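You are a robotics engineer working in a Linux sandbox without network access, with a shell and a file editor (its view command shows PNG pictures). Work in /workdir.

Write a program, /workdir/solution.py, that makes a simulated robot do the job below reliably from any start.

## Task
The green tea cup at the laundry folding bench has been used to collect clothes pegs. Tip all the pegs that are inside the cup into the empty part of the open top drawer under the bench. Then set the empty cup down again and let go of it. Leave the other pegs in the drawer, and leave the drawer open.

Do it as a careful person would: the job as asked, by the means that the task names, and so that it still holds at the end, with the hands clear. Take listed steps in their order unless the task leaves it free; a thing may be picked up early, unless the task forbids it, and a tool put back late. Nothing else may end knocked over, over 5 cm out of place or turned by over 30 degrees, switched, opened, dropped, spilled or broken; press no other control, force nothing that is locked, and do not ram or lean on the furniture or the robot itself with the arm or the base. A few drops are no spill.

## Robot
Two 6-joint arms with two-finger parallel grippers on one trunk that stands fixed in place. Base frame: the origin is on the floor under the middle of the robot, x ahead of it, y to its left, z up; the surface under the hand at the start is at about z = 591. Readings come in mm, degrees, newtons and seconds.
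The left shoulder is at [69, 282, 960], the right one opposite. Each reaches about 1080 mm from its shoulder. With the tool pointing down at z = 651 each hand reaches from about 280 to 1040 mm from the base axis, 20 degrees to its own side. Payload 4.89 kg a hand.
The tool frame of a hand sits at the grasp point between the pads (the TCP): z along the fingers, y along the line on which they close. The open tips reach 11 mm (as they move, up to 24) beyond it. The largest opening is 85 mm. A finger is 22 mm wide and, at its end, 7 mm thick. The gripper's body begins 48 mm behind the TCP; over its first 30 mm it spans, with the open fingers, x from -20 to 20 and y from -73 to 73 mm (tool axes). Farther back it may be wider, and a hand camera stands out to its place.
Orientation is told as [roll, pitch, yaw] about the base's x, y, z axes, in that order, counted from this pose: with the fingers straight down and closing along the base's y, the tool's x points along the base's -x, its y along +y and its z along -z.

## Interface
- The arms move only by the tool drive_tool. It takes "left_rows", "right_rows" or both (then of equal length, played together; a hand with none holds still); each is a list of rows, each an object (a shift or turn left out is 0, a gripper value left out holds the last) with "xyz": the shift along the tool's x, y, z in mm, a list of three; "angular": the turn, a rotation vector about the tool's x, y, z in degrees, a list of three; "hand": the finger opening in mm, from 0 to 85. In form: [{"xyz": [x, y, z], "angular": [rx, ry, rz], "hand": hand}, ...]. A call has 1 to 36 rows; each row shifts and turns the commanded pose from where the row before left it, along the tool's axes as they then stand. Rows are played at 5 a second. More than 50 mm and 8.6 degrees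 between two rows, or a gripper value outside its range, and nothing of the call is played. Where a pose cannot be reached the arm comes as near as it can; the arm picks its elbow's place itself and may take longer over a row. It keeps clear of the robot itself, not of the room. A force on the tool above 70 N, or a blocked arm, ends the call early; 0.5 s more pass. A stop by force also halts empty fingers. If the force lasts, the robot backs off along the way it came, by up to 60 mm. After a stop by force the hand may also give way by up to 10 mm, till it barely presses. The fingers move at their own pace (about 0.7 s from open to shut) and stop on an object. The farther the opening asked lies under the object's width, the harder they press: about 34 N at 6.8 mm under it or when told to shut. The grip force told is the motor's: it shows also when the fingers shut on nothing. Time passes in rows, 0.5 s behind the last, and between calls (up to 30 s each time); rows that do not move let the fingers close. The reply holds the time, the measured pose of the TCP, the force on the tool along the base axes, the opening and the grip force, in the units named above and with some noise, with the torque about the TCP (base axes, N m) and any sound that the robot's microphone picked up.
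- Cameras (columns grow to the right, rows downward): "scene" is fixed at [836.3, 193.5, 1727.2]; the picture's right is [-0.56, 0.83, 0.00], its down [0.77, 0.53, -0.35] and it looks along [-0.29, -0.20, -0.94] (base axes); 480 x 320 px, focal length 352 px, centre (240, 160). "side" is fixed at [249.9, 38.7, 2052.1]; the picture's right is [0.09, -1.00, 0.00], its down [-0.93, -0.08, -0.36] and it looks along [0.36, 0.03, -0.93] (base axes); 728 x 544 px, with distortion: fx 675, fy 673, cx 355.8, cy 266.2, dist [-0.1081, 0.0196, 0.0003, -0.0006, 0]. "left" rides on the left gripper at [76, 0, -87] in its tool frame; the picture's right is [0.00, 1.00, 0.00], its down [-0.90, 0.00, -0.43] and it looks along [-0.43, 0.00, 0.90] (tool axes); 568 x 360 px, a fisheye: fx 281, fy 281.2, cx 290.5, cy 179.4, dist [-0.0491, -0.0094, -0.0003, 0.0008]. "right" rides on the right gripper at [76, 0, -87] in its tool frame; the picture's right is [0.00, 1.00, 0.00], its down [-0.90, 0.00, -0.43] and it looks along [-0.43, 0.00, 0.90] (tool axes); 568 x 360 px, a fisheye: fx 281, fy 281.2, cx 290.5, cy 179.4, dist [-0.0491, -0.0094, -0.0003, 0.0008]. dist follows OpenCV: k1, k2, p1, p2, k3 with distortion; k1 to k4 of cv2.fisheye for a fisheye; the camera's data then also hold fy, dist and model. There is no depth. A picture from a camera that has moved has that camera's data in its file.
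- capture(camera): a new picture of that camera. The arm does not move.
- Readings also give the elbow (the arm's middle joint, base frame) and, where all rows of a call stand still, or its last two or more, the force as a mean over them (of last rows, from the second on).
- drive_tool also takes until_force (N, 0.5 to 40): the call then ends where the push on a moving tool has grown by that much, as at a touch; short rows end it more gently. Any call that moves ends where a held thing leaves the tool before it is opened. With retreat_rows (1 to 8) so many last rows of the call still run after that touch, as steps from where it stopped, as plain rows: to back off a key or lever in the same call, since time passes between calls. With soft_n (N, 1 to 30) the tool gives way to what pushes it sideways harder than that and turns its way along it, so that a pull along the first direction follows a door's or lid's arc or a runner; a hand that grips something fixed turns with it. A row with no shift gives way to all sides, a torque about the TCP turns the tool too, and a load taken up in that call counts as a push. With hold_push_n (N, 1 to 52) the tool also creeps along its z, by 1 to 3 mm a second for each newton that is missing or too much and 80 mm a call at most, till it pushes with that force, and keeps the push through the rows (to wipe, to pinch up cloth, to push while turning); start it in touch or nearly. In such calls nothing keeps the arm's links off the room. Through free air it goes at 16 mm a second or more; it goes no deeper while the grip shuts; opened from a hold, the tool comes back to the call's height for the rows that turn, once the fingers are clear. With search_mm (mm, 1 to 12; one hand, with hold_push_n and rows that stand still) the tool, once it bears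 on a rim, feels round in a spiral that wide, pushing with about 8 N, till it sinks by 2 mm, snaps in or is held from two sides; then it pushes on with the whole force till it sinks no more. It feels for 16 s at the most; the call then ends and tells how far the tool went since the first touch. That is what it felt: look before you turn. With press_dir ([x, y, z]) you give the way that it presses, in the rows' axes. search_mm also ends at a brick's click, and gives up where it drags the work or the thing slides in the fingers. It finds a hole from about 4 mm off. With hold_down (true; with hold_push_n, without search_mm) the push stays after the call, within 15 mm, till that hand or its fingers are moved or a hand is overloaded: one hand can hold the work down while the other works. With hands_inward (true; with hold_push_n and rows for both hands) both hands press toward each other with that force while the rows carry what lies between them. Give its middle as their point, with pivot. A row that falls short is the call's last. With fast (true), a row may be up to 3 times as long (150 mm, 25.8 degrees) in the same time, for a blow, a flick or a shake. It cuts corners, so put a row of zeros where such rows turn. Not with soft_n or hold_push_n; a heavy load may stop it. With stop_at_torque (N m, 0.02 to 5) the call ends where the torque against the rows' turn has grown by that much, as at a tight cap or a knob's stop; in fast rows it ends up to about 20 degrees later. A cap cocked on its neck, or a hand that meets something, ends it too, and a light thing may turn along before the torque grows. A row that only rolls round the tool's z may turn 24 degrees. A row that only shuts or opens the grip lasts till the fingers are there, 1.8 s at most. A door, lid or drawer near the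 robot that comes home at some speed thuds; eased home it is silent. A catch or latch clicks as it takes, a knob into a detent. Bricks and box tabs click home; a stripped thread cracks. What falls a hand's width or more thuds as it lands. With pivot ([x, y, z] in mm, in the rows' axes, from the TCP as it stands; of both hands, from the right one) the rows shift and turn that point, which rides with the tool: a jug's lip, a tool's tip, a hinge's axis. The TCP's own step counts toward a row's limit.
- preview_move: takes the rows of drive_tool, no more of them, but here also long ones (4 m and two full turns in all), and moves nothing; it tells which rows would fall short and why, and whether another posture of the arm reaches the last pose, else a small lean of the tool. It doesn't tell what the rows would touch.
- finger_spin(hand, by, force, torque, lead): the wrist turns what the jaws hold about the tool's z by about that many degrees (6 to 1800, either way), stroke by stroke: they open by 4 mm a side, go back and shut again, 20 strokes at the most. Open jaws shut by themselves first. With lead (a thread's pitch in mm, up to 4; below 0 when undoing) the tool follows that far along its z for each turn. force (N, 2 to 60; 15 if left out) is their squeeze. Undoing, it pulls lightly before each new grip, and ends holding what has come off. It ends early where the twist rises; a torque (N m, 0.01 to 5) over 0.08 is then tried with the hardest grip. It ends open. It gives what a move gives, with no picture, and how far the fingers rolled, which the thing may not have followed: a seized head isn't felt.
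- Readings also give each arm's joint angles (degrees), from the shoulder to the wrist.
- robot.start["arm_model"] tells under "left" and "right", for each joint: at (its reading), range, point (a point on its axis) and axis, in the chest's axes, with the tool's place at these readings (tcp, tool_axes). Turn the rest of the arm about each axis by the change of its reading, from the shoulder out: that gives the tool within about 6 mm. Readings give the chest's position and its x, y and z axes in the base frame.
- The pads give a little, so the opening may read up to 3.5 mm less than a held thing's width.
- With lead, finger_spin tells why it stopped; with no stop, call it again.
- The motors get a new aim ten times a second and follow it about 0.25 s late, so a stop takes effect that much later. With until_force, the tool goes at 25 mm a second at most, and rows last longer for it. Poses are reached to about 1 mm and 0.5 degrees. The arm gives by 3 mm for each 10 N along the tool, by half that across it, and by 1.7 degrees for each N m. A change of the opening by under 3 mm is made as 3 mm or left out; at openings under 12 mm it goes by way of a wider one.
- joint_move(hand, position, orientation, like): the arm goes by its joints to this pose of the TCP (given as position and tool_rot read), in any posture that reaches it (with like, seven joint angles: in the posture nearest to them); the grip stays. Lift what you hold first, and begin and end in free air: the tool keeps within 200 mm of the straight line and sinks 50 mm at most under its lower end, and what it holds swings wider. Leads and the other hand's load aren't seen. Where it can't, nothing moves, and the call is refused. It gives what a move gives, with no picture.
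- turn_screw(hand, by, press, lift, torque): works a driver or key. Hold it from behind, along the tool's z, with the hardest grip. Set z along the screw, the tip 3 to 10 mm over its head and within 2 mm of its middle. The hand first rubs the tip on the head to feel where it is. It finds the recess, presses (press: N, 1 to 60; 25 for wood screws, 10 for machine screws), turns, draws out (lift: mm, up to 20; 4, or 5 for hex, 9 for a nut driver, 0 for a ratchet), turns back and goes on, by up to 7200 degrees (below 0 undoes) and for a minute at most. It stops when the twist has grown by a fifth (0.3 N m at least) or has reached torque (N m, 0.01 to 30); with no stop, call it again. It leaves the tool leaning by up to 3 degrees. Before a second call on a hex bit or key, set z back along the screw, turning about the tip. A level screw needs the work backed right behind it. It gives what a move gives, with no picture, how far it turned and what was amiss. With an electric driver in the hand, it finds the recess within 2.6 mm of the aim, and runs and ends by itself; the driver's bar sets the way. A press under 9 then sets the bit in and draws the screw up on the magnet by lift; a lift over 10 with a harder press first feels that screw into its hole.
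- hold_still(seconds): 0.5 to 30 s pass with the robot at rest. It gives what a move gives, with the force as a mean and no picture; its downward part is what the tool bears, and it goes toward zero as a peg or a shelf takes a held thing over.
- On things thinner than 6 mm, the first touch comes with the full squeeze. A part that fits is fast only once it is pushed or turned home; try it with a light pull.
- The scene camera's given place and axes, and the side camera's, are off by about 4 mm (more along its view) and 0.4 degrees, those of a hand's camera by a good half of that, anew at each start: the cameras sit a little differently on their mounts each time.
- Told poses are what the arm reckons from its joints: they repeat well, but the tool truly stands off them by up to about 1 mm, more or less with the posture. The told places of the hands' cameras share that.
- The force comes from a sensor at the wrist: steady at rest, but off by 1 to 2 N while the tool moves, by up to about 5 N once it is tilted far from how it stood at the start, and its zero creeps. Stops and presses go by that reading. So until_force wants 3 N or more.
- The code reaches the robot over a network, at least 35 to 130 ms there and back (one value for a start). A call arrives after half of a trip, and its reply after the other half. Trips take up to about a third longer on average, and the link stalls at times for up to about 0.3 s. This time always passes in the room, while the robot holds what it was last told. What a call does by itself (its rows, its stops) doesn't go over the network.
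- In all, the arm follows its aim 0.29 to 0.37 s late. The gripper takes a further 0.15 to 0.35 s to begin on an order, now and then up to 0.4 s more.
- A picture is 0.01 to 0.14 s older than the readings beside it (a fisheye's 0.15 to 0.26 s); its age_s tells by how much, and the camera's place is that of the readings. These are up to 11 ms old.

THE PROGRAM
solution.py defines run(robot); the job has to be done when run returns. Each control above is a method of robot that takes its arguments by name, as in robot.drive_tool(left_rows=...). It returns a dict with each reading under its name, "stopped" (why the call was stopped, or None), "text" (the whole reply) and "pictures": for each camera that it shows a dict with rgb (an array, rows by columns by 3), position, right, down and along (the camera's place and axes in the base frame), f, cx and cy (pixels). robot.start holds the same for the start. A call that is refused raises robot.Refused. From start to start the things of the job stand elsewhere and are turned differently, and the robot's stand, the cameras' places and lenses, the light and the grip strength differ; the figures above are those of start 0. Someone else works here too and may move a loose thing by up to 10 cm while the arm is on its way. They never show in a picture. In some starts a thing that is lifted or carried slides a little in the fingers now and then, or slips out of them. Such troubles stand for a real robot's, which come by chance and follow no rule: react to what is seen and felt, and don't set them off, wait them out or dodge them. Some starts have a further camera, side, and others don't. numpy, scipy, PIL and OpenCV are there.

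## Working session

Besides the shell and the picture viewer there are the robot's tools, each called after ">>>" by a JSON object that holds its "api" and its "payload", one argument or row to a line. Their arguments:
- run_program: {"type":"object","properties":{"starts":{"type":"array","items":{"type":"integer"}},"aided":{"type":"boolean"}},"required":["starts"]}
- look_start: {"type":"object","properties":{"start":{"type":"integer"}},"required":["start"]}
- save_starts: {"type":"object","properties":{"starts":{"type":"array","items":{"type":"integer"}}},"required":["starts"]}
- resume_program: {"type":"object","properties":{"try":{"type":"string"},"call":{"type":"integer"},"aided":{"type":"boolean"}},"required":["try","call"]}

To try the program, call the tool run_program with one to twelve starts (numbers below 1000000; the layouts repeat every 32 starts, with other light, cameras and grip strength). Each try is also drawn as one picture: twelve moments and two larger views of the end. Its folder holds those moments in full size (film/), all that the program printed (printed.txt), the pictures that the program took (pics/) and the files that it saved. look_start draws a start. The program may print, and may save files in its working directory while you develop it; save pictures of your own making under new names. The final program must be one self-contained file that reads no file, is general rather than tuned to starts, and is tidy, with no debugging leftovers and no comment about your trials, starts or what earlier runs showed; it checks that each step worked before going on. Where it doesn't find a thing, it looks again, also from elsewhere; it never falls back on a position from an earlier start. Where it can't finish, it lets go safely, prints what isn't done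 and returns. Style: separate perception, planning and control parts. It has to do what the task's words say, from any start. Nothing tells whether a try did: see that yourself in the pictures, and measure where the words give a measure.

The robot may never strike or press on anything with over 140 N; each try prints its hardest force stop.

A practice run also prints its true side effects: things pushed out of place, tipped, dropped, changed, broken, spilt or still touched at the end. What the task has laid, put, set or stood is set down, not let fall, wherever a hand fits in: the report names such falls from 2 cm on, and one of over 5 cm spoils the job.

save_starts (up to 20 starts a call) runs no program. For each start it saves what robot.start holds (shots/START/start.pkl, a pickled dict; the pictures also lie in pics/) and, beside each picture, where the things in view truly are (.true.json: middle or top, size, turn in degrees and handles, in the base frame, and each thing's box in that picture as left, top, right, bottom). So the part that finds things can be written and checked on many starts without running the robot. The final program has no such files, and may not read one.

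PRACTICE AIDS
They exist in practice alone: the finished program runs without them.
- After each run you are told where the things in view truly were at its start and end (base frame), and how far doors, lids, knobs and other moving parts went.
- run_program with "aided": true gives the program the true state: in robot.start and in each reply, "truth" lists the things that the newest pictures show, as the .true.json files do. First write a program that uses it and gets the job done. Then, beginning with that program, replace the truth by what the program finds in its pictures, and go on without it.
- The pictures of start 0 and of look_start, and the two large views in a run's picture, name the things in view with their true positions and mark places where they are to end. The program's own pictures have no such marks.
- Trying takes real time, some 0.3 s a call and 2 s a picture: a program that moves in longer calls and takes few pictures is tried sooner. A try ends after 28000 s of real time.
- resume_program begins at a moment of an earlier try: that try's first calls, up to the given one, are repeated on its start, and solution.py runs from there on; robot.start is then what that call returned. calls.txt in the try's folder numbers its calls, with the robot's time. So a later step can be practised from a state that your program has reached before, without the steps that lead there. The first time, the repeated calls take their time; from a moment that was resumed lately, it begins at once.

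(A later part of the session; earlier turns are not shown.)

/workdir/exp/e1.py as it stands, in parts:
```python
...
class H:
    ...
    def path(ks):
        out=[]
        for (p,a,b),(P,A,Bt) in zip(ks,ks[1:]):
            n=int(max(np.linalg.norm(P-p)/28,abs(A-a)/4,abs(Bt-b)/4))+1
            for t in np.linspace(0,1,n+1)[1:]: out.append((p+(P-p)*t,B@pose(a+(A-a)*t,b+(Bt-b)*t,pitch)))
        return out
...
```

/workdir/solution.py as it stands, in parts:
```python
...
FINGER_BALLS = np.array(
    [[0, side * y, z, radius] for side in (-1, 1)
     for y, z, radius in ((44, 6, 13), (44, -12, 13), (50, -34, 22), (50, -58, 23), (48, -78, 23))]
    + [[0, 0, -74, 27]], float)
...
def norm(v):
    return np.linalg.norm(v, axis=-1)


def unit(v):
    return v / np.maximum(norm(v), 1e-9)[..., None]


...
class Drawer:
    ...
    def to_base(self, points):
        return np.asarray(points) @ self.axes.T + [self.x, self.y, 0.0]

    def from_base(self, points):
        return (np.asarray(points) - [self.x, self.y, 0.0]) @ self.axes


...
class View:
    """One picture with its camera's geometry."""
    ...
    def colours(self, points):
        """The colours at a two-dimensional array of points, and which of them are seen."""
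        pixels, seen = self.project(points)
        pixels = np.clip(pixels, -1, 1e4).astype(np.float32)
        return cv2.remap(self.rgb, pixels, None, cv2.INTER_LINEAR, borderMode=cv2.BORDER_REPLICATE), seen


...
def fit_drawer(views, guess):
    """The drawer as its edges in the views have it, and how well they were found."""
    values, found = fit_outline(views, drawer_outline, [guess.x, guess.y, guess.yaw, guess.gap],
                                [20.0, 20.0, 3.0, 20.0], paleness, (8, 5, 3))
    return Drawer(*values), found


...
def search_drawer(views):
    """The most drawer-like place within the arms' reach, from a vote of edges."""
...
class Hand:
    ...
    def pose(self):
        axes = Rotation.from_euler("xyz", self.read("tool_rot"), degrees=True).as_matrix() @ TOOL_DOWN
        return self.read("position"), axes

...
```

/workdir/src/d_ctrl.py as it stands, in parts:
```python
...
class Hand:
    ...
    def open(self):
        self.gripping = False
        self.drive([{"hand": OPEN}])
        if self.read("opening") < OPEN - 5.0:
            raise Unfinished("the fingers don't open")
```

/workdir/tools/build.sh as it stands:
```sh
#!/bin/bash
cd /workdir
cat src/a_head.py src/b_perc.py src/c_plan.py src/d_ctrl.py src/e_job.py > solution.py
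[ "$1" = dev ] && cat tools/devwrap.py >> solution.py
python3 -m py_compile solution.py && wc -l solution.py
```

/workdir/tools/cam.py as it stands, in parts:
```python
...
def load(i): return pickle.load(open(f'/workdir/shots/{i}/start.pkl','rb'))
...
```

```bash
cd /workdir && cat src/b_perc.py
```

```text
# ---------------------------------------------------------------- perception

CLEAR_OUTLINE = 0.45  # the share of a thing's outline that has to be found


class View:
    """One picture with its camera's geometry."""

    def __init__(self, picture):
        self.rgb = cv2.GaussianBlur(np.asarray(picture["rgb"], np.float32), (0, 0), 0.7)
        self.eye = np.array(picture["position"], float)
        self.axes = np.array([picture["right"], picture["down"], picture["along"]], float)
        self.focal = np.array([picture["f"], picture.get("fy", picture["f"])], float)
        self.centre = np.array([picture["cx"], picture["cy"]], float) - 0.5
        self.fisheye = picture.get("model") == "fisheye"
        self.dist = np.zeros(5) if picture.get("dist") is None else np.array(picture["dist"], float)

    def project(self, points):
        """The pixels of the points, and which of them lie in the picture."""
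        x, y, z = np.moveaxis((points - self.eye) @ self.axes.T, -1, 0)
        side = np.hypot(x, y) + 1e-9
        angle = np.arctan2(side, z)
        if self.fisheye:
            scale = angle * np.polyval([*self.dist[3::-1], 1.0], angle ** 2) / side
            u, v = x * scale, y * scale
        else:
            k1, k2, p1, p2, k3 = self.dist
            x, y = x / np.maximum(z, 1.0), y / np.maximum(z, 1.0)
            r2 = x * x + y * y
            scale = np.polyval([k3, k2, k1, 1.0], r2)
            u = x * scale + 2 * p1 * x * y + p2 * (r2 + 2 * x * x)
            v = y * scale + 2 * p2 * x * y + p1 * (r2 + 2 * y * y)
        pixels = np.stack([u, v], -1) * self.focal + self.centre
        inside = (pixels >= 1).all(-1) & (pixels <= np.array(self.rgb.shape[1::-1]) - 2).all(-1)
        return pixels, inside & (angle < 1.03)

    def ray(self, pixel):
        matrix = np.array([[self.focal[0], 0, self.centre[0]], [0, self.focal[1], self.centre[1]], [0, 0, 1]])
        undistort = cv2.fisheye.undistortPoints if self.fisheye else cv2.undistortPoints
        x, y = undistort(np.array([[pixel]], float), matrix, self.dist).ravel()
        return unit(np.array([x, y, 1.0]) @ self.axes)

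    def colours(self, points):
        """The colours at a two-dimensional array of points, and which of them are seen."""
        pixels, seen = self.project(points)
        pixels = np.clip(pixels, -1, 1e4).astype(np.float32)
        return cv2.remap(self.rgb, pixels, None, cv2.INTER_LINEAR, borderMode=cv2.BORDER_REPLICATE), seen


def greenness(rgb):
    return (rgb[..., 1] - np.maximum(rgb[..., 0], rgb[..., 2])) / (rgb[..., 1] + 20.0)


def green_beyond(rgb):
    """For lines of colours: the most green that is still to come along each line. So the
    cup's gold band and the gleam on its rim don't pass for its outline."""
    green = (rgb[..., 1] - 0.5 * (rgb[..., 0] + rgb[..., 2])) / (rgb[..., 1] + 30.0)
    return np.maximum.accumulate(np.minimum(green, 0.25)[:, ::-1], axis=1)[:, ::-1]


def paleness(rgb):
    """High for white and grey, low for wood."""
    return 0.5 * np.log((rgb[..., 2] + 20.0) / (rgb[..., 0] + 20.0))


def trace_outline(view, points, outward, quality, reach):
    """Looks across an expected outline, reach pixels each way, for the edge at which
    the quality drops. Gives the rays to the edge and how clear it is there (0 to 1)."""
    steps = np.arange(-reach - 3.0, reach + 3.1, 0.5)
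    sight = unit(points - view.eye)
    rays = sight[:, None] + outward[:, None] * steps[:, None] / view.focal[0]
    rgb, seen = view.colours(view.eye + 100.0 * rays)
    level = quality(rgb)
    drop = np.clip((level[:, :-12] - level[:, 12:]) / 0.12, 0.0, 1.0)
    contrast = norm(rgb[:, 4:-8] - rgb[:, 8:-4]) / (rgb[:, 6:-6].mean(-1).mean(-1, keepdims=True) + 20.0)
    strength = ndimage.gaussian_filter1d(drop * contrast * seen[:, :-12] * seen[:, 12:], 1.0, axis=1)
    best = strength.argmax(1)
    rows = np.arange(len(points))
    return unit(rays[rows, best + 6]), np.clip(strength[rows, best] / 0.2, 0.0, 1.0)


def fit_outline(views, outline, guess, leeway, quality, reaches):
    """Moves a model till its outline lies on the edges in the pictures.

    outline(values, eye) gives points of the outline, their outward directions and which
    of them the eye can see. Gives the values and, for each view, the share of the
    outline that was found."""
    guess, stiffness = np.array(guess, float), np.diag(1.0 / np.square(leeway))
    values = guess
    for reach in reaches:
        misses, slopes, weights, counts = [], [], [], []
        for view in views:
            points, outward, usable = outline(values, view.eye)
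            rays, clarity = trace_outline(view, points, outward, quality, reach)
            trials = [points] + [outline(values + nudge, view.eye)[0] for nudge in 0.1 * np.eye(len(values))]
            miss = dot(unit(np.array(trials) - view.eye) - rays, outward) * view.focal[0]
            misses.append(miss[0])
            slopes.append((miss[1:] - miss[0]).T / 0.1)
            weights.append(clarity * usable)
            counts.append(max(usable.sum(), 1))
        miss, slope, weight = np.concatenate(misses), np.concatenate(slopes), np.concatenate(weights)
        step = np.zeros(len(values))
        for spread in np.geomspace(reach, max(1.0, reach / 6.0), 8):
            pull = slope.T * weight / (1.0 + ((miss + slope @ step) / spread) ** 2) ** 2
            step = -np.linalg.solve(pull @ slope + stiffness, pull @ miss + stiffness @ (values - guess))
        values = values + step
    found = [((np.abs(miss + slope @ step) < 2.0) & (weight > 0.4)).sum() / count
             for miss, slope, weight, count in zip(misses, slopes, weights, counts)]
    return values, np.array(found)


def drawer_outline(values, eye):
    """Where the pale drawer borders on the wood of the floor and of the bench."""
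    drawer = Drawer(*values)
    x, y, _ = local = drawer.from_base(eye)
    half, wide = BOX_HALF_WIDTH, FRONT_HALF_WIDTH
    bench_z = BENCH_TOP if x > drawer.gap else BENCH_UNDERSIDE
    edges = [([0, -wide, FRONT_TOP], [0, wide, FRONT_TOP], [-1, 0, 1], x > 0),
             ([drawer.gap, -half, bench_z], [drawer.gap, half, bench_z], [1, 0, 0], True)]
    for side in (-1, 1):
        edges.append(([30, side * half, WALL_TOP], [220, side * half, WALL_TOP], [0, side, 1], side * y < half))
        edges.append(([0, side * wide, WALL_TOP + 20], [0, side * wide, FRONT_TOP], [0, side, 0], side * y < wide))
    points, outward, usable = [], [], []
    for first, last, away, outlined in edges:
        line = np.linspace(first, last, 30 if first[2] == last[2] else 10)
        normal = unit(np.cross(line[-1] - line[0], line - local))
        over_bench = line + (local - line) * ((BENCH_TOP - line[:, 2]) / (local[2] - line[:, 2]))[:, None]
        points.append(line)
        outward.append(normal * np.sign(normal @ away)[:, None])
        usable.append(outlined & ((over_bench[:, 0] < drawer.gap - 10) | (first[0] == drawer.gap)))
    return drawer.to_base(np.concatenate(points)), np.concatenate(outward) @ drawer.axes.T, np.concatenate(usable)


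def fit_drawer(views, guess):
    """The drawer as its edges in the views have it, and how well they were found."""
    values, found = fit_outline(views, drawer_outline, [guess.x, guess.y, guess.yaw, guess.gap],
                                [20.0, 20.0, 3.0, 20.0], paleness, (8, 5, 3))
    return Drawer(*values), found


def edge_field(views, grid, height):
    """The edges of all views, laid on a level plane: their direction at twice its
    angle (two layers) and the way in which the colour turns from pale to wood (two more)."""
    points = np.dstack([grid, np.full(grid.shape[:2], height)])
    field = np.zeros(grid.shape[:2] + (4,), np.float32)
    for view in views:
        rgb, seen = view.colours(points)
        rgb = cv2.GaussianBlur(rgb, (0, 0), 0.8)
        gx, gy = np.gradient(np.log(rgb + 20.0), axis=(0, 1))
        power = (dot(gx, gx) + dot(gy, gy))[..., None]
        direction = np.dstack([dot(gx, gx) - dot(gy, gy), 2 * dot(gx, gy)]) / (power + 0.015)
        slope = np.dstack(np.gradient(-paleness(rgb)))
        slope /= norm(slope)[..., None] + 0.03
        field += np.dstack([direction, slope]) * ndimage.binary_erosion(seen, iterations=2)[..., None]
    return cv2.GaussianBlur(field, (0, 0), 0.8)


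def search_drawer(views):
    """The most drawer-like place within the arms' reach, from a vote of edges."""
    cell, half = 7.0, 150
    middle = np.array([400.0, 0.0])
    ticks = np.arange(-half, half + 1.0)
    cells = np.dstack(np.meshgrid(ticks, ticks, indexing="ij"))
    fields = [edge_field(views, middle + cell * cells, height) for height in (FRONT_TOP, BENCH_TOP - 8, WALL_TOP)]

    def shifted(image, x, y):
        return np.roll(image, (-round(x / cell), -round(y / cell)), (0, 1))

    best = (-np.inf, None)
    for yaw in np.arange(-120.0, 121.0, 1.5):
        axes = turn(yaw * UP)[:2, :2]
        where = (cells @ axes.T + half)[..., ::-1].astype(np.float32)
        front, bench, walls = [cv2.remap(field, where, None, cv2.INTER_LINEAR) for field in fields]
        twice = turn(2 * yaw * UP)[:2, 0]
        long, short = (round(2 * BOX_HALF_WIDTH / cell), 1), (1, round(180 / cell))
        score = cv2.blur(front[..., :2] @ twice - front[..., 2:] @ axes[:, 0], long)
        for side in (-1, 1):
            wall = cv2.blur(side * walls[..., 2:] @ axes[:, 1] - walls[..., :2] @ twice, short)
            score += 0.5 * shifted(wall, 120, side * BOX_HALF_WIDTH)
        edge = cv2.blur(bench[..., :2] @ twice + bench[..., 2:] @ axes[:, 0], long)
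        gaps = np.arange(28, 58) * cell
        scores = np.array([score + shifted(edge, gap, 0) for gap in gaps])
        k, i, j = np.unravel_index(scores.argmax(), scores.shape)
        if scores[k, i, j] > best[0]:
            best = (scores[k, i, j], Drawer(*(middle + cell * axes @ cells[i, j]), yaw, gaps[k]))
    return best[1]


def cup_outline(cup, eye):
    """The points of the cup that stand out farthest to each side as the eye sees it."""
    points = cup.rings(CUP_PROFILE, 96)
    sight = unit(cup.at(0.75 * CUP_HEIGHT) - eye)
    flat = (points - eye) / ((points - eye) @ sight)[:, None]
    ways = circle(60) @ across(sight)
    points = points[(flat @ ways.T).argmax(0)]
    rays = unit(points - eye)
    return points, unit(np.cross(np.cross(ways, sight), -rays)), np.ones(len(points), bool)


def fit_cup(views, guess, reaches):
    """The upright cup as its outline in the views has it, and how well that was found."""
    foot, found = fit_outline(views, lambda trial, eye: cup_outline(Cup(trial, UP), eye), guess.foot,
                              [20.0, 20.0, 10.0], green_beyond, reaches)
    return Cup(foot, UP), found


def green_patches(view):
    """The convex outlines of the green patches in a picture."""
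    mask = ndimage.binary_opening(greenness(view.rgb) > 0.08).astype(np.uint8)
    for bridge in (3, 7, 13):
        joined = cv2.morphologyEx(mask, cv2.MORPH_CLOSE, np.ones((bridge, bridge), np.uint8))
        for contour in cv2.findContours(joined, cv2.RETR_EXTERNAL, cv2.CHAIN_APPROX_SIMPLE)[0]:
            if cv2.contourArea(contour) > 80:
                yield cv2.convexHull(contour).astype(np.float32)


def middle_of(polygon):
    moments = cv2.moments(polygon)
    return np.array([moments["m10"], moments["m01"]]) / moments["m00"]


def match_patch(view, patch, height):
    """The upright cup with its middle at that height that would make this patch, and how well
    the two overlap (0 to 1)."""
    aim = middle_of(patch)
    for _ in range(3):
        ray = view.ray(aim)
        if ray[2] > -0.1:
            return None, 0.0
        cup = Cup(view.eye + ray * (height - view.eye[2]) / ray[2] - 0.5 * CUP_HEIGHT * UP, UP)
        shape = cv2.convexHull(view.project(cup.rings(CUP_PROFILE))[0].astype(np.float32))
        aim = aim + middle_of(patch) - middle_of(shape)
    shared = cv2.intersectConvexConvex(patch, shape)[0]
    return cup, shared / (cv2.contourArea(patch) + cv2.contourArea(shape) - shared)


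def search_cup(views, drawer):
    """Roughly where the cup stands on the bench, by the best of the views, or None."""
    best = (0.6, None)
    for view in views:
        for patch in green_patches(view):
            cup, overlap = match_patch(view, patch, BENCH_TOP + 15.0 + 0.5 * CUP_HEIGHT)
            if overlap > best[0] and 0.0 < drawer.from_base(cup.foot)[0] - drawer.gap < BENCH_DEPTH:
                best = (overlap, cup)
    return best[1]


def measure_cup(view, drawer):
    """The cup as it stands upright on the bench in a close view, or None."""
    cup = search_cup([view], drawer)
    if cup is None:
        return None
    cup, found = fit_cup([view], cup, (16, 10, 6, 3))
    return cup if found[0] > CLEAR_OUTLINE else None


def measure_hold(view, pose, hold):
    """How the cup sits in the fingers now, as it may have slid or swung; None if that can't be seen."""
    def outline(values, eye):
        return cup_outline(Hold(*values).cup_at(pose), eye)

    fits = [fit_outline([view], outline, np.add(astuple(hold), [0.0, slide, 0.0, 0.0]), [2.5, 10.0, 1.2, 3.0],
                        green_beyond, (24, 12, 6, 3, 3)) for slide in (0.0, 12.0, -12.0, 24.0, -24.0, 36.0)]
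    values, found = max(fits, key=lambda fit: fit[1][0])
    return Hold(*values) if found[0] > CLEAR_OUTLINE else None


def floor_marks(view, drawer, hand_pose):
    """Where small things lie on the drawer's floor, as points in the drawer's frame,
    and the stretch along the drawer that the view shows."""
    inner = BOX_HALF_WIDTH - WALL_THICKNESS - 14.0
    xs, ys = np.arange(42.0, drawer.gap + 20.0, 2.0), np.arange(-inner, inner, 2.0)
    grid = np.dstack([*np.meshgrid(xs, ys, indexing="ij"), np.full((len(xs), len(ys)), DRAWER_FLOOR + 6.0)])
    points = drawer.to_base(grid)
    rgb, seen = view.colours(points)
    eye = drawer.from_base(view.eye)
    for height, low, high in ((FRONT_TOP, FRONT_THICKNESS + 8.0, np.inf), (BENCH_TOP, -np.inf, drawer.gap - 8.0),
                              (BENCH_UNDERSIDE, -np.inf, drawer.gap - 8.0)):
        x = grid[..., 0] + (eye[0] - grid[..., 0]) * (height - DRAWER_FLOOR) / (eye[2] - DRAWER_FLOOR)
        seen &= (low < x) & (x < high)
    sight = unit(points - view.eye)
    for ball, radius in zip(hand_pose[0] + FINGER_BALLS[:, :3] @ hand_pose[1].T, FINGER_BALLS[:, 3]):
        seen &= norm(np.cross(sight, ball - view.eye)) > radius + 3.0
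    level = np.log(rgb + 20.0)
    ground = np.dstack([ndimage.median_filter(layer, 17) for layer in np.moveaxis(level, -1, 0)])
    marked = (norm(level - ground) > 0.3) & seen
    labels, count = ndimage.label(marked)
    marked &= np.bincount(labels.ravel())[labels] >= 20
    shown = ys[seen.mean(0) > 0.5]
    return grid[marked][:, :2], ((shown.min(), shown.max()) if len(shown) else (0.0, 0.0))


def empty_stretch(marks, shown):
    """The longest stretch along the drawer in which nothing lies."""
    stops = np.sort(np.concatenate([shown, np.clip(marks[:, 1], *shown)]))
    k = np.diff(stops).argmax()
    return stops[k], stops[k + 1]


def shows_pegs(view, cup):
    """Whether anything but the plain green inside is seen through the cup's mouth."""
    ticks = np.arange(-MOUTH_RADIUS, MOUTH_RADIUS, 0.5)
    grid = np.dstack(np.meshgrid(ticks, ticks))
    rgb, seen = view.colours(cup.at(CUP_HEIGHT) + grid @ across(cup.axis))
    inside = seen & (norm(grid) < MOUTH_RADIUS - 3.0)
    tint = np.log(cv2.GaussianBlur(rgb, (0, 0), 1.5) + 8.0)
    coloured = np.maximum(tint[..., 0], tint[..., 2]) - tint[..., 1] > 0.25
    level = np.log(rgb + 15.0)
    edged = norm(cv2.GaussianBlur(level, (0, 0), 1.0) - cv2.GaussianBlur(level, (0, 0), 2.5)) > 0.12
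    return (coloured & inside).sum() > 0.015 * inside.sum() or (edged & inside).sum() > 0.085 * inside.sum()
```

```bash
cd /workdir && tools/build.sh && grep -n "DRAWER_UNDERSIDE" solution.py; awk 'length > 120 {print FILENAME": "FNR": "length}' solution.py; python3 -m pyflakes solution.py 2>&1 | head
```

```text
1138 solution.py
20:DRAWER_FLOOR, DRAWER_UNDERSIDE = 591.0, 570.0
solution.py: 514: 122
python3.13: No module named pyflakes
```

>>> {"api": "run_program", "payload": {
  "starts": [200,201,202,203]
}}

```text
start 200: the program ran to its end; ended at 76 s after 30 calls; force stops 0; side effects: none; picture: runs/013_start200/film.png
truly, at the start (base frame, mm): tea cup middle [914.0, -29.0, 911.0], turned -35.0 degrees; laundry chest top drawer middle [535.0, 25.0, 644.0], slid to 300.0 (shut 0.0, open 420.0); hand towel middle [729.0, 303.0, 853.0], its own corners [[705.0, 561.0, 854.0], [483.0, 358.0, 853.0], [751.0, 57.0, 854.0], [974.0, 261.0, 854.0]], 100% lying open
truly, at the end (base frame, mm): tea cup middle [916.0, -29.0, 911.0], turned -35.0 degrees; laundry chest top drawer middle [535.0, 25.0, 644.0], slid to 300.0 (shut 0.0, open 420.0); hand towel middle [729.0, 303.0, 853.0], its own corners [[705.0, 561.0, 854.0], [483.0, 358.0, 853.0], [751.0, 57.0, 854.0], [974.0, 261.0, 854.0]], 100% lying open; clothes peg jaw middle [647.0, -119.0, 605.0], turned to 5.5 degrees (shut 0.0, open 17.0)
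truly, parts that move: laundry chest top drawer slides from 0 (shut) to 420 (open) mm: 300 at the start, 300 to 300 on the way, 300 at the end; clothes peg jaw turns from 0 (shut) to 17 (open) degrees: 5.7 at the start, 5.5 to 5.7 on the way, 5.5 at the end; clothes peg jaw turns from 0 (shut) to 17 (open) degrees: 5.8 at the start, 5.8 to 5.8 on the way, 5.8 at the end; clothes peg jaw turns from 0 (shut) to 17 (open) degrees: 5.7 at the start, 5.6 to 5.7 on the way, 5.6 at the end; clothes peg jaw turns from 0 (shut) to 17 (open) degrees: 5.7 at the start, 5.7 to 5.7 on the way, 5.7 at the end; clothes peg jaw turns from 0 (shut) to 17 (open) degrees: 5.7 at the start, 5.7 to 5.7 on the way, 5.7 at the end; clothes peg jaw turns from 0 (shut) to 17 (open) degrees: 5.6 at the start, 5.6 to 5.6 on the way, 5.6 at the end; clothes peg jaw turns from 0 (shut) to 17 (open) degrees: 5.7 at the start, 5.7 to 5.7 on the way, 5.7 at the end
Done: the pegs lie in the drawer and the empty cup stands on the bench.

start 201: the program ran to its end; ended at 75 s after 30 calls; force stops 0; side effects: none; picture: runs/013_start201/film.png
truly, at the start (base frame, mm): tea cup middle [1024.0, -27.0, 911.0], turned 68.0 degrees; laundry chest top drawer middle [605.0, 25.0, 644.0], slid to 300.0 (shut 0.0, open 420.0); clothes peg middle [1031.0, -21.0, 908.0], turned 145.0 degrees; clothes peg middle [1035.0, -24.0, 908.0], turned 145.0 degrees; hand towel middle [800.0, 303.0, 853.0], its own corners [[776.0, 561.0, 854.0], [553.0, 358.0, 853.0], [822.0, 57.0, 854.0], [1044.0, 261.0, 854.0]], 100% lying open
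truly, at the end (base frame, mm): tea cup middle [1024.0, -28.0, 911.0], turned 67.0 degrees; laundry chest top drawer middle [605.0, 25.0, 644.0], slid to 300.0 (shut 0.0, open 420.0); clothes peg middle [674.0, -85.0, 596.0], turned 122.0 degrees; clothes peg middle [677.0, -90.0, 596.0], turned 118.0 degrees; hand towel middle [800.0, 303.0, 853.0], its own corners [[776.0, 561.0, 854.0], [553.0, 358.0, 853.0], [822.0, 57.0, 854.0], [1044.0, 261.0, 854.0]], 100% lying open
truly, parts that move: laundry chest top drawer slides from 0 (shut) to 420 (open) mm: 300 at the start, 300 to 300 on the way, 300 at the end; clothes peg jaw turns from 0 (shut) to 17 (open) degrees: 5.6 at the start, 5.6 to 5.6 on the way, 5.6 at the end; clothes peg jaw turns from 0 (shut) to 17 (open) degrees: 5.6 at the start, 5.6 to 5.6 on the way, 5.6 at the end; clothes peg jaw turns from 0 (shut) to 17 (open) degrees: 5.7 at the start, 5.7 to 5.7 on the way, 5.7 at the end; clothes peg jaw turns from 0 (shut) to 17 (open) degrees: 5.7 at the start, 5.7 to 5.7 on the way, 5.7 at the end; clothes peg jaw turns from 0 (shut) to 17 (open) degrees: 5.6 at the start, 5.6 to 5.6 on the way, 5.6 at the end; clothes peg jaw turns from 0 (shut) to 17 (open) degrees: 5.7 at the start, 5.7 to 5.7 on the way, 5.7 at the end; clothes peg jaw turns from 0 (shut) to 17 (open) degrees: 5.6 at the start, 5.6 to 5.6 on the way, 5.6 at the end
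Done: the pegs lie in the drawer and the empty cup stands on the bench.

start 202: the program ran to its end; ended at 86 s after 32 calls; force stops 0; side effects: none; picture: runs/013_start202/film.png
truly, at the start (base frame, mm): tea cup middle [895.0, -62.0, 911.0], turned 42.0 degrees; laundry chest top drawer middle [535.0, 25.0, 644.0], slid to 300.0 (shut 0.0, open 420.0); clothes peg middle [898.0, -66.0, 908.0], turned 55.0 degrees; clothes peg middle [895.0, -71.0, 908.0], turned 55.0 degrees; hand towel middle [729.0, 303.0, 853.0], its own corners [[705.0, 561.0, 854.0], [483.0, 358.0, 853.0], [751.0, 57.0, 854.0], [974.0, 261.0, 854.0]], 100% lying open
truly, at the end (base frame, mm): tea cup middle [899.0, -63.0, 911.0], turned 43.0 degrees; laundry chest top drawer middle [535.0, 25.0, 644.0], slid to 300.0 (shut 0.0, open 420.0); clothes peg middle [650.0, -92.0, 596.0], turned 72.0 degrees; clothes peg middle [648.0, -96.0, 596.0], turned 75.0 degrees; hand towel middle [729.0, 303.0, 853.0], its own corners [[705.0, 561.0, 854.0], [483.0, 358.0, 853.0], [751.0, 57.0, 854.0], [974.0, 261.0, 854.0]], 100% lying open
truly, parts that move: laundry chest top drawer slides from 0 (shut) to 420 (open) mm: 300 at the start, 300 to 300 on the way, 300 at the end; clothes peg jaw turns from 0 (shut) to 17 (open) degrees: 5.7 at the start, 5.7 to 5.7 on the way, 5.7 at the end; clothes peg jaw turns from 0 (shut) to 17 (open) degrees: 5.6 at the start, 5.6 to 5.6 on the way, 5.6 at the end; clothes peg jaw turns from 0 (shut) to 17 (open) degrees: 5.7 at the start, 5.7 to 5.7 on the way, 5.7 at the end; clothes peg jaw turns from 0 (shut) to 17 (open) degrees: 5.6 at the start, 5.6 to 5.6 on the way, 5.6 at the end; clothes peg jaw turns from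 0 (shut) to 17 (open) degrees: 6.1 at the start, 6.1 to 6.1 on the way, 6.1 at the end; clothes peg jaw turns from 0 (shut) to 17 (open) degrees: 6 at the start, 6 to 6 on the way, 6 at the end; clothes peg jaw turns from 0 (shut) to 17 (open) degrees: -0 at the start, -0 to -0 on the way, -0 at the end
Done: the pegs lie in the drawer and the empty cup stands on the bench.

start 203: the program ran to its end; ended at 74 s after 29 calls; force stops 0; side effects: none; picture: runs/013_start203/film.png
truly, at the start (base frame, mm): tea cup middle [955.0, -11.0, 911.0], turned 93.0 degrees; laundry chest top drawer middle [535.0, 25.0, 644.0], slid to 300.0 (shut 0.0, open 420.0); clothes peg middle [960.0, -12.0, 908.0], turned 111.0 degrees; clothes peg middle [962.0, -16.0, 908.0], turned 111.0 degrees; hand towel middle [729.0, 303.0, 853.0], its own corners [[705.0, 561.0, 854.0], [483.0, 358.0, 853.0], [751.0, 57.0, 854.0], [974.0, 261.0, 854.0]], 100% lying open
truly, at the end (base frame, mm): tea cup middle [955.0, -11.0, 911.0], turned 92.0 degrees; laundry chest top drawer middle [535.0, 25.0, 644.0], slid to 300.0 (shut 0.0, open 420.0); clothes peg middle [609.0, -88.0, 596.0], turned 90.0 degrees; clothes peg middle [608.0, -94.0, 596.0], turned 86.0 degrees; hand towel middle [729.0, 303.0, 853.0], its own corners [[705.0, 561.0, 854.0], [483.0, 358.0, 853.0], [751.0, 57.0, 854.0], [974.0, 261.0, 854.0]], 100% lying open
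truly, parts that move: laundry chest top drawer slides from 0 (shut) to 420 (open) mm: 300 at the start, 300 to 300 on the way, 300 at the end; clothes peg jaw turns from 0 (shut) to 17 (open) degrees: 5.7 at the start, 5.6 to 5.7 on the way, 5.6 at the end; clothes peg jaw turns from 0 (shut) to 17 (open) degrees: 5.8 at the start, 5.8 to 5.8 on the way, 5.8 at the end; clothes peg jaw turns from 0 (shut) to 17 (open) degrees: 5.7 at the start, 5.7 to 5.7 on the way, 5.7 at the end; clothes peg jaw turns from 0 (shut) to 17 (open) degrees: 5.7 at the start, 5.7 to 5.7 on the way, 5.7 at the end; clothes peg jaw turns from 0 (shut) to 17 (open) degrees: 5.6 at the start, 5.6 to 5.6 on the way, 5.6 at the end; clothes peg jaw turns from 0 (shut) to 17 (open) degrees: 5.7 at the start, 5.7 to 5.7 on the way, 5.7 at the end; clothes peg jaw turns from 0 (shut) to 17 (open) degrees: 5.5 at the start, 5.5 to 5.5 on the way, 5.5 at the end
Done: the pegs lie in the drawer and the empty cup stands on the bench.
```

View /workdir/runs/013_start202/film.png

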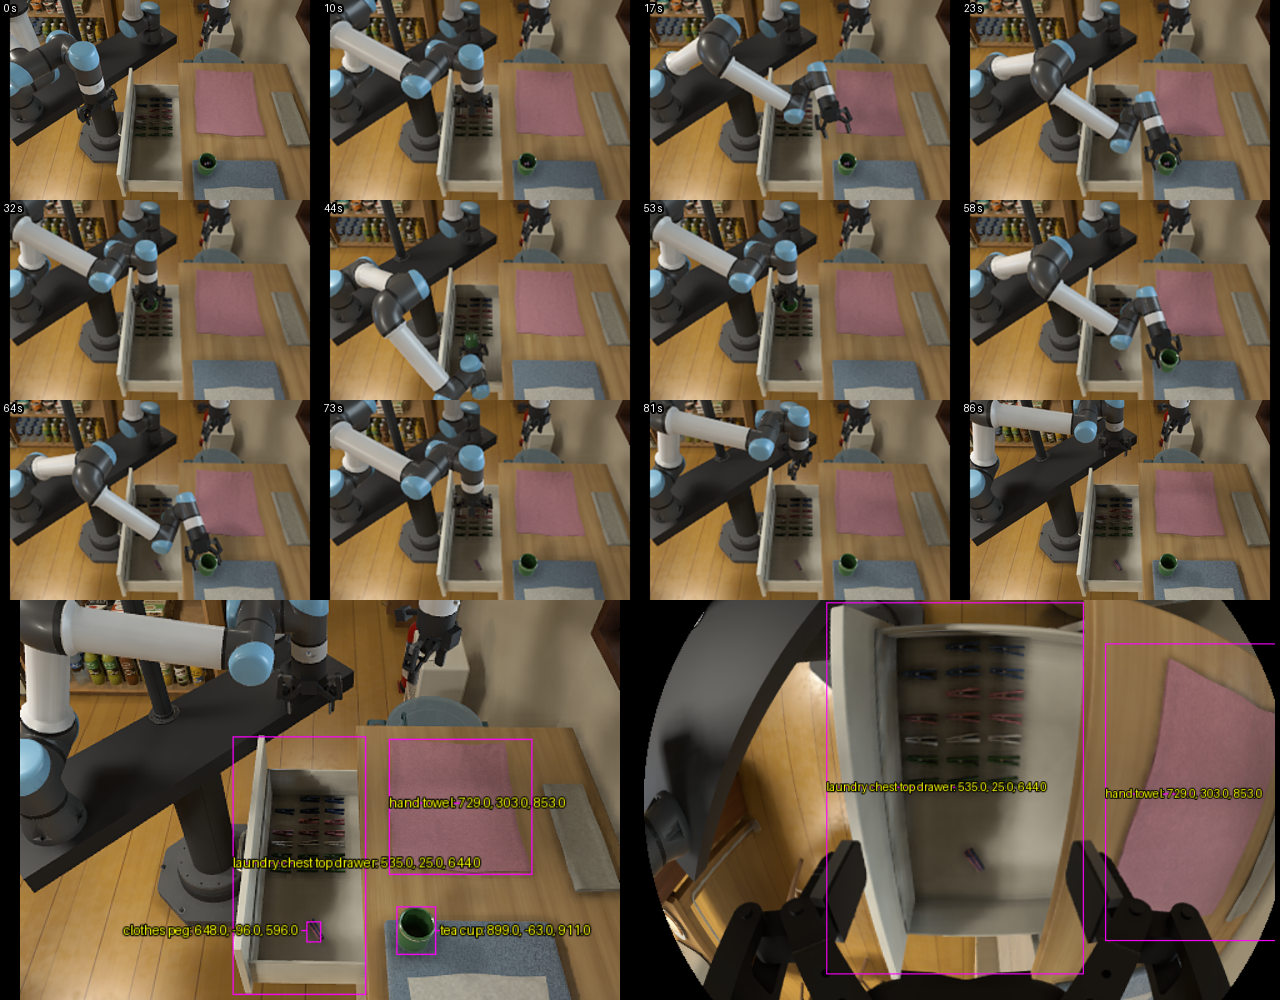

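```bash
cd /workdir && cat runs/013_start202/calls.txt | cut -c1-200; ls runs/013_start202 runs/013_start202/pics; sed -n 514p solution.py
```

```text
1 10.3 s drive_tool
2 10.3 s capture
3 17.3 s drive_tool
4 17.4 s capture
5 20.6 s drive_tool
6 20.6 s capture
7 23.3 s drive_tool
8 23.3 s capture
9 25.4 s drive_tool
10 27.2 s drive_tool
11 27.3 s capture
12 32.2 s drive_tool
13 32.3 s capture
14 36.5 s drive_tool
15 44.3 s drive_tool
16 45.8 s drive_tool
17 45.8 s capture
18 53.0 s drive_tool
19 53.0 s capture
20 58.1 s drive_tool
21 58.2 s capture
22 59.7 s drive_tool
23 62.0 s drive_tool
24 63.0 s hold_still
25 64.3 s drive_tool
26 67.1 s drive_tool
27 67.2 s capture
28 72.7 s drive_tool
29 72.7 s capture
30 80.9 s drive_tool
31 85.8 s drive_tool
32 85.8 s capture
runs/013_start202:
calls.txt
film
film.png
pics
printed.txt
solution.py

runs/013_start202/pics:
000_left.json
000_left.png
000_right.json
000_right.png
000_scene.json
000_scene.png
000_side.json
000_side.png
003_right.json
003_right.png
006_right.json
006_right.png
008_right.json
008_right.png
011_right.json
011_right.png
014_right.json
014_right.png
017_right.json
017_right.png
022_right.json
022_right.png
025_right.json
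025_right.png
028_right.json
028_right.png
035_right.json
035_right.png
038_right.json
038_right.png
042_right.json
042_right.png
        self.home_pose = (np.array(model["tcp"]) @ chest_axes + self.chest, (np.array(model["tool_axes"]) @ chest_axes).T)
```

```bash
cd /workdir && python3 -c "
from PIL import Image
a=[Image.open(f'runs/013_start202/pics/{n}_right.png') for n in ('003','038','042','028')]
W,H=a[0].size
m=Image.new('RGB',(2*W,2*H))
for i,x in enumerate(a): m.paste(x,((i%2)*W,(i//2)*H))
m.save('v/a.png')"
```

```text
(no output)
```

View /workdir/v/a.png

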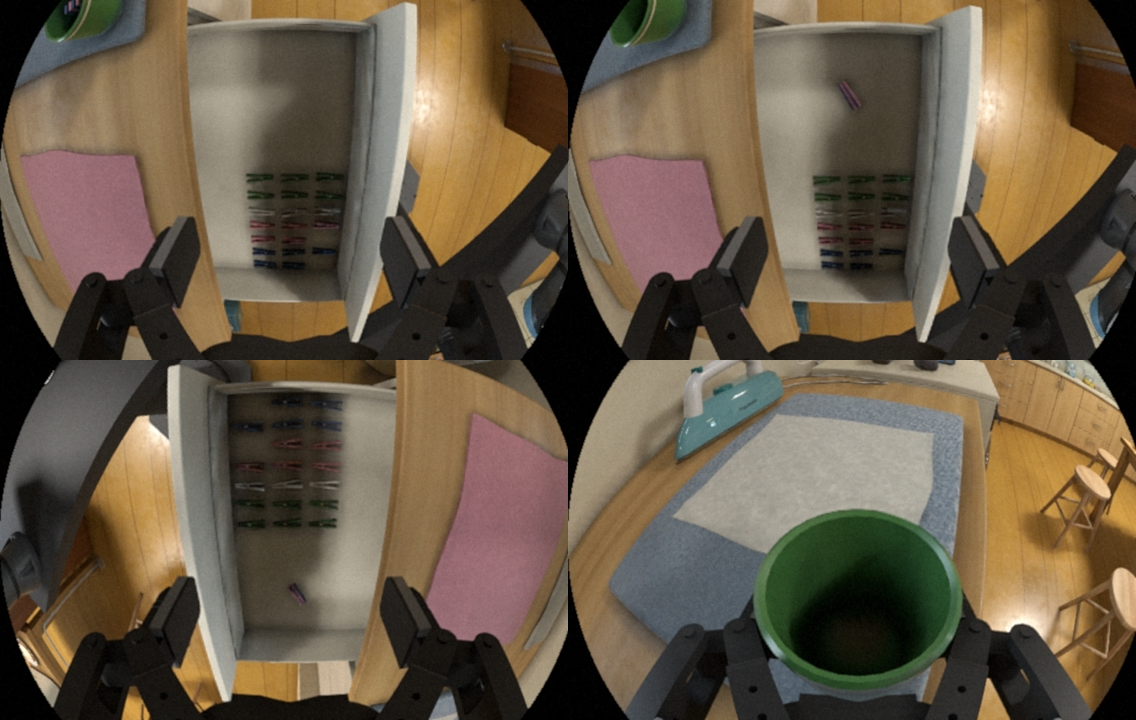

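```bash
cd /workdir && cat tools/data.py tools/cam.py | head -80; ls runs | tr '\n' ' '; ls runs/012_start100 runs/012_start100/pics | tr '\n' ' '; cat runs/013_start202/pics/038_right.json
```

```text
import pickle,glob,numpy as np
from scipy.spatial.transform import Rotation
def shots(pattern):
    for f in sorted(glob.glob(pattern)):
        r=pickle.load(open(f,'rb')); t=r['readings']; c=r['cam']; sd=c if c in('left','right') else 'right'
        R=Rotation.from_euler('xyz',t[sd+'_tool_rot'],degrees=True).as_matrix()@np.diag([-1.,1,-1]); p=np.array(t[sd+'_position'])
        cup=[x for x in r['reply'].get('truth',[]) if x['name']=='tea cup']
        yield dict(f=f,cam=c,pic=r['reply']['pictures'][c],pose=(p,R),open=t[sd+'_opening'],cup=cup[0] if cup else None,truth=r['reply'].get('truth',[]),dip=np.degrees(np.arctan2(-R[2,2],R[2,0]))%360)
import pickle,json,glob,numpy as np,cv2
def load(i): return pickle.load(open(f'/workdir/shots/{i}/start.pkl','rb'))
def truth(i):
    th={}
    for f in glob.glob(f'/workdir/shots/{i}/pics/*.true.json'):
        for t in json.load(open(f))['things']: th[t['name']]=t
    return th
def proj(p,X):
    X=np.asarray(X,float)-np.asarray(p['position'])
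    x=X@np.asarray(p['right']);y=X@np.asarray(p['down']);z=X@np.asarray(p['along'])
    m=p.get('model'); fy=p.get('fy',p['f'])
    if m=='fisheye':
        r=np.hypot(x,y)+1e-9; th=np.arctan2(r,z); k=p['dist']; t2=th*th
        d=th*(1+t2*(k[0]+t2*(k[1]+t2*(k[2]+t2*k[3]))))
        u,v=x/r*d,y/r*d
        u=np.where(th>1.35,1e4,u)
    else:
        u,v=x/z,y/z
        if m:
            k1,k2,p1,p2,k3=p['dist']; r2=u*u+v*v; s=1+r2*(k1+r2*(k2+r2*k3))
            u,v=u*s+2*p1*u*v+p2*(r2+2*u*u),v*s+p1*(r2+2*v*v)+2*p2*u*v
    return np.stack([u*p['f']+p['cx'],v*fy+p['cy']],-1)
def ray(p,uv):
    uv=np.asarray(uv,float).reshape(-1,1,2)
    K=np.array([[p['f'],0,p['cx']],[0,p.get('fy',p['f']),p['cy']],[0,0,1]])
    m=p.get('model')
    if m=='fisheye': n=cv2.fisheye.undistortPoints(uv,K,np.array(p['dist'],float))
    else: n=cv2.undistortPoints(uv,K,np.array(p['dist'],float) if m else None)
    n=n.reshape(-1,2)
    d=n[:,:1]*np.array(p['right'])+n[:,1:]*np.array(p['down'])+np.array(p['along'])
    return d/np.linalg.norm(d,axis=1,keepdims=True)
def frame(i):
    d=truth(i)['laundry chest top drawer']
    o=np.array(d['handles'][0]); o[2]=0
    a=-np.array(d['axis']); a/=np.linalg.norm(a)
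    return o,np.array([a,np.cross([0,0,1],a),[0,0,1]]).T
003_start0 004_start1 004_start2 004_start3 004_start4 004_start5 004_start6 005_start6 006_start0 007_start0 008_start4 009_start10 009_start11 009_start12 009_start13 009_start14 009_start15 009_start25 009_start28 009_start6 009_start7 009_start8 009_start9 010_start14 010_start28 010_start5 010_start9 011_start16 011_start17 011_start18 011_start19 011_start20 011_start21 011_start22 011_start23 011_start24 011_start26 011_start27 011_start29 012_start100 012_start101 012_start102 012_start103 012_start104 012_start105 012_start106 012_start107 012_start108 012_start109 012_start110 012_start111 013_start200 013_start201 013_start202 013_start203 runs/012_start100: 003_right.pkl 005_right.pkl 007_right.pkl 009_right.pkl 012_right.pkl 014_right.pkl 017_right.pkl 019_right.pkl 021_right.pkl 027_right.pkl 029_right.pkl calls.txt film film.png log.txt pics printed.txt solution.py start.pkl  runs/012_start100/pics: 000_left.json 000_left.png 000_right.json 000_right.png 000_scene.json 000_scene.png 000_side.json 000_side.png 004_right.json 004_right.png 007_right.json 007_right.png 009_right.json 009_right.png 012_right.json 012_right.png 015_right.json 015_right.png 018_right.json 018_right.png 022_right.json 022_right.png 025_right.json 025_right.png 028_right.json 028_right.png 035_right.json 035_right.png 038_right.json 038_right.png {"position": [695.0, -157.3, 1138.9], "right": [-0.7074, -0.7068, 0.0052], "down": [-0.6366, 0.6403, 0.4299], "along": [-0.3071, 0.3008, -0.9029], "f": 281.0, "cx": 290.5, "cy": 179.4, "fy": 281.2, "dist": [-0.0491, -0.0094, -0.0003, 0.0008], "model": "fisheye", "age_s": 0.235}
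```

```bash
cd /workdir && cat > tools/t30.py <<'EOF'
# margin of the floor check: in the empty stretch before (noise) and after (tipped pegs)
import sys,glob,json,numpy as np,cv2
sys.path.insert(0,'/workdir')
from PIL import Image
import solution as S
from scipy import ndimage
def pic(f):
    p=json.load(open(f[:-4]+'.json')); p['rgb']=np.array(Image.open(f).convert('RGB')); return p
def pose_of(p):
    # tool axes from the camera's axes
    C=np.array([p['right'],p['down'],p['along']]).T
    M=np.array([[0,1,0],[-0.9,0,-0.43],[-0.43,0,0.9]],float); M/=np.linalg.norm(M,axis=1,keepdims=True)
    R=C@M; return np.array(p['position'])-R@np.array([76,0,-87.]),R
def field(view,drawer,pose):
    inner = S.BOX_HALF_WIDTH - S.WALL_THICKNESS - 14.0
    xs, ys = np.arange(42.0, drawer.gap + 20.0, 2.0), np.arange(-inner, inner, 2.0)
    grid = np.dstack([*np.meshgrid(xs, ys, indexing="ij"), np.full((len(xs), len(ys)), S.DRAWER_FLOOR + 6.0)])
    points = drawer.to_base(grid)
    rgb, seen = view.colours(points)
    eye = drawer.from_base(view.eye)
    for height, low, high in ((S.FRONT_TOP, S.FRONT_THICKNESS + 8.0, np.inf), (S.BENCH_TOP, -np.inf, drawer.gap - 8.0),(S.BENCH_UNDERSIDE, -np.inf, drawer.gap - 8.0)):
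        x = grid[..., 0] + (eye[0] - grid[..., 0]) * (height - S.DRAWER_FLOOR) / (eye[2] - S.DRAWER_FLOOR)
        seen &= (low < x) & (x < high)
    sight = S.unit(points - view.eye)
    for ball, radius in zip(pose[0] + S.FINGER_BALLS[:, :3] @ pose[1].T, S.FINGER_BALLS[:, 3]):
        seen &= S.norm(np.cross(sight, ball - view.eye)) > radius + 3.0
    return grid,rgb,seen
def level_for(d,seen,n=20):
    best=0
    for th in np.arange(0.04,1.0,0.01):
        lab,c=ndimage.label((d>th)&seen)
        if c==0 or np.bincount(lab.ravel())[1:].max()<n: break
        best=th
    return best
if __name__=='__main__':
  import pickle
  out={}
  for r in sorted(glob.glob('runs/01[0-9]_*')):
    fs=sorted(glob.glob(r+'/pics/*_right.png'))[1:]
    down=[f for f in fs if json.load(open(f[:-4]+'.json'))['along'][2]<-0.89 and json.load(open(f[:-4]+'.json'))['position'][2]>1120]
    if len(down)<2: continue
    sv=[S.View(pic(f)) for f in glob.glob(r+'/pics/000_*.png')]
    d,_=S.fit_drawer(sv,S.search_drawer(sv)); p0=pic(down[0]); d,_=S.fit_drawer(sv+[S.View(p0)],d)
    row=[]; out[r]=[]
    for f in down:
        p=pic(f); grid,rgb,seen=field(S.View(p),d,pose_of(p))
        out[r].append((grid,rgb,seen))
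        level=np.log(rgb+20); ground=np.dstack([ndimage.median_filter(l,17) for l in np.moveaxis(level,-1,0)])
        dd=S.norm(level-ground)
        row.append(level_for(dd,seen&(grid[...,1]<-10)))
        if f==down[0]: row.append(level_for(dd,seen&(grid[...,1]>5)&(grid[...,1]<45)))
    print(r,np.round(row,2),flush=True)
  pickle.dump(out,open('v/floors.pkl','wb'))
EOF
OMP_NUM_THREADS=1 python3 tools/t30.py
```

```text
runs/010_start14 [0.13 0.83 0.26 0.67]
runs/010_start28 [0.09 0.8  0.59]
runs/010_start5 [0.11 0.79 0.34]
runs/010_start9 [0.12 0.99 0.52]
runs/011_start16 [0.09 0.92 0.52]
runs/011_start17 [0.11 0.68 0.3 ]
runs/011_start18 [0.16 0.95 0.54]
runs/011_start19 [0.12 0.95 0.49]
runs/011_start20 [0.1  0.89 0.71]
runs/011_start21 [0.1  0.99 0.55]
runs/011_start22 [0.08 0.86 0.36]
runs/011_start23 [0.14 0.75 0.42]
runs/011_start24 [0.08 0.99 0.5 ]
runs/011_start26 [0.08 0.78 0.67]
runs/011_start27 [0.08 0.79 0.6 ]
runs/011_start29 [0.11 0.95 0.45]
runs/012_start100 [0.13 0.99 0.54]
runs/012_start101 [0.08 0.84 0.4 ]
runs/012_start102 [0.07 0.86 0.38]
runs/012_start103 [0.1  0.79 0.51]
runs/012_start104 [0.11 0.84 0.49]
runs/012_start105 [0.1  0.89 0.41]
runs/012_start106 [0.12 0.8  0.5 ]
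runs/012_start107 [0.11 0.85 0.4 ]
runs/012_start108 [0.1 0.9 0.6]
runs/012_start109 [0.07 0.88 0.46]
runs/012_start110 [0.08 0.85 0.74]
runs/012_start111 [0.1  0.87 0.6 ]
runs/013_start200 [0.11 0.81 0.55]
runs/013_start201 [0.07 0.85 0.55]
runs/013_start202 [0.1  0.69 0.27 0.46]
runs/013_start203 [0.11 0.99 0.53]
```

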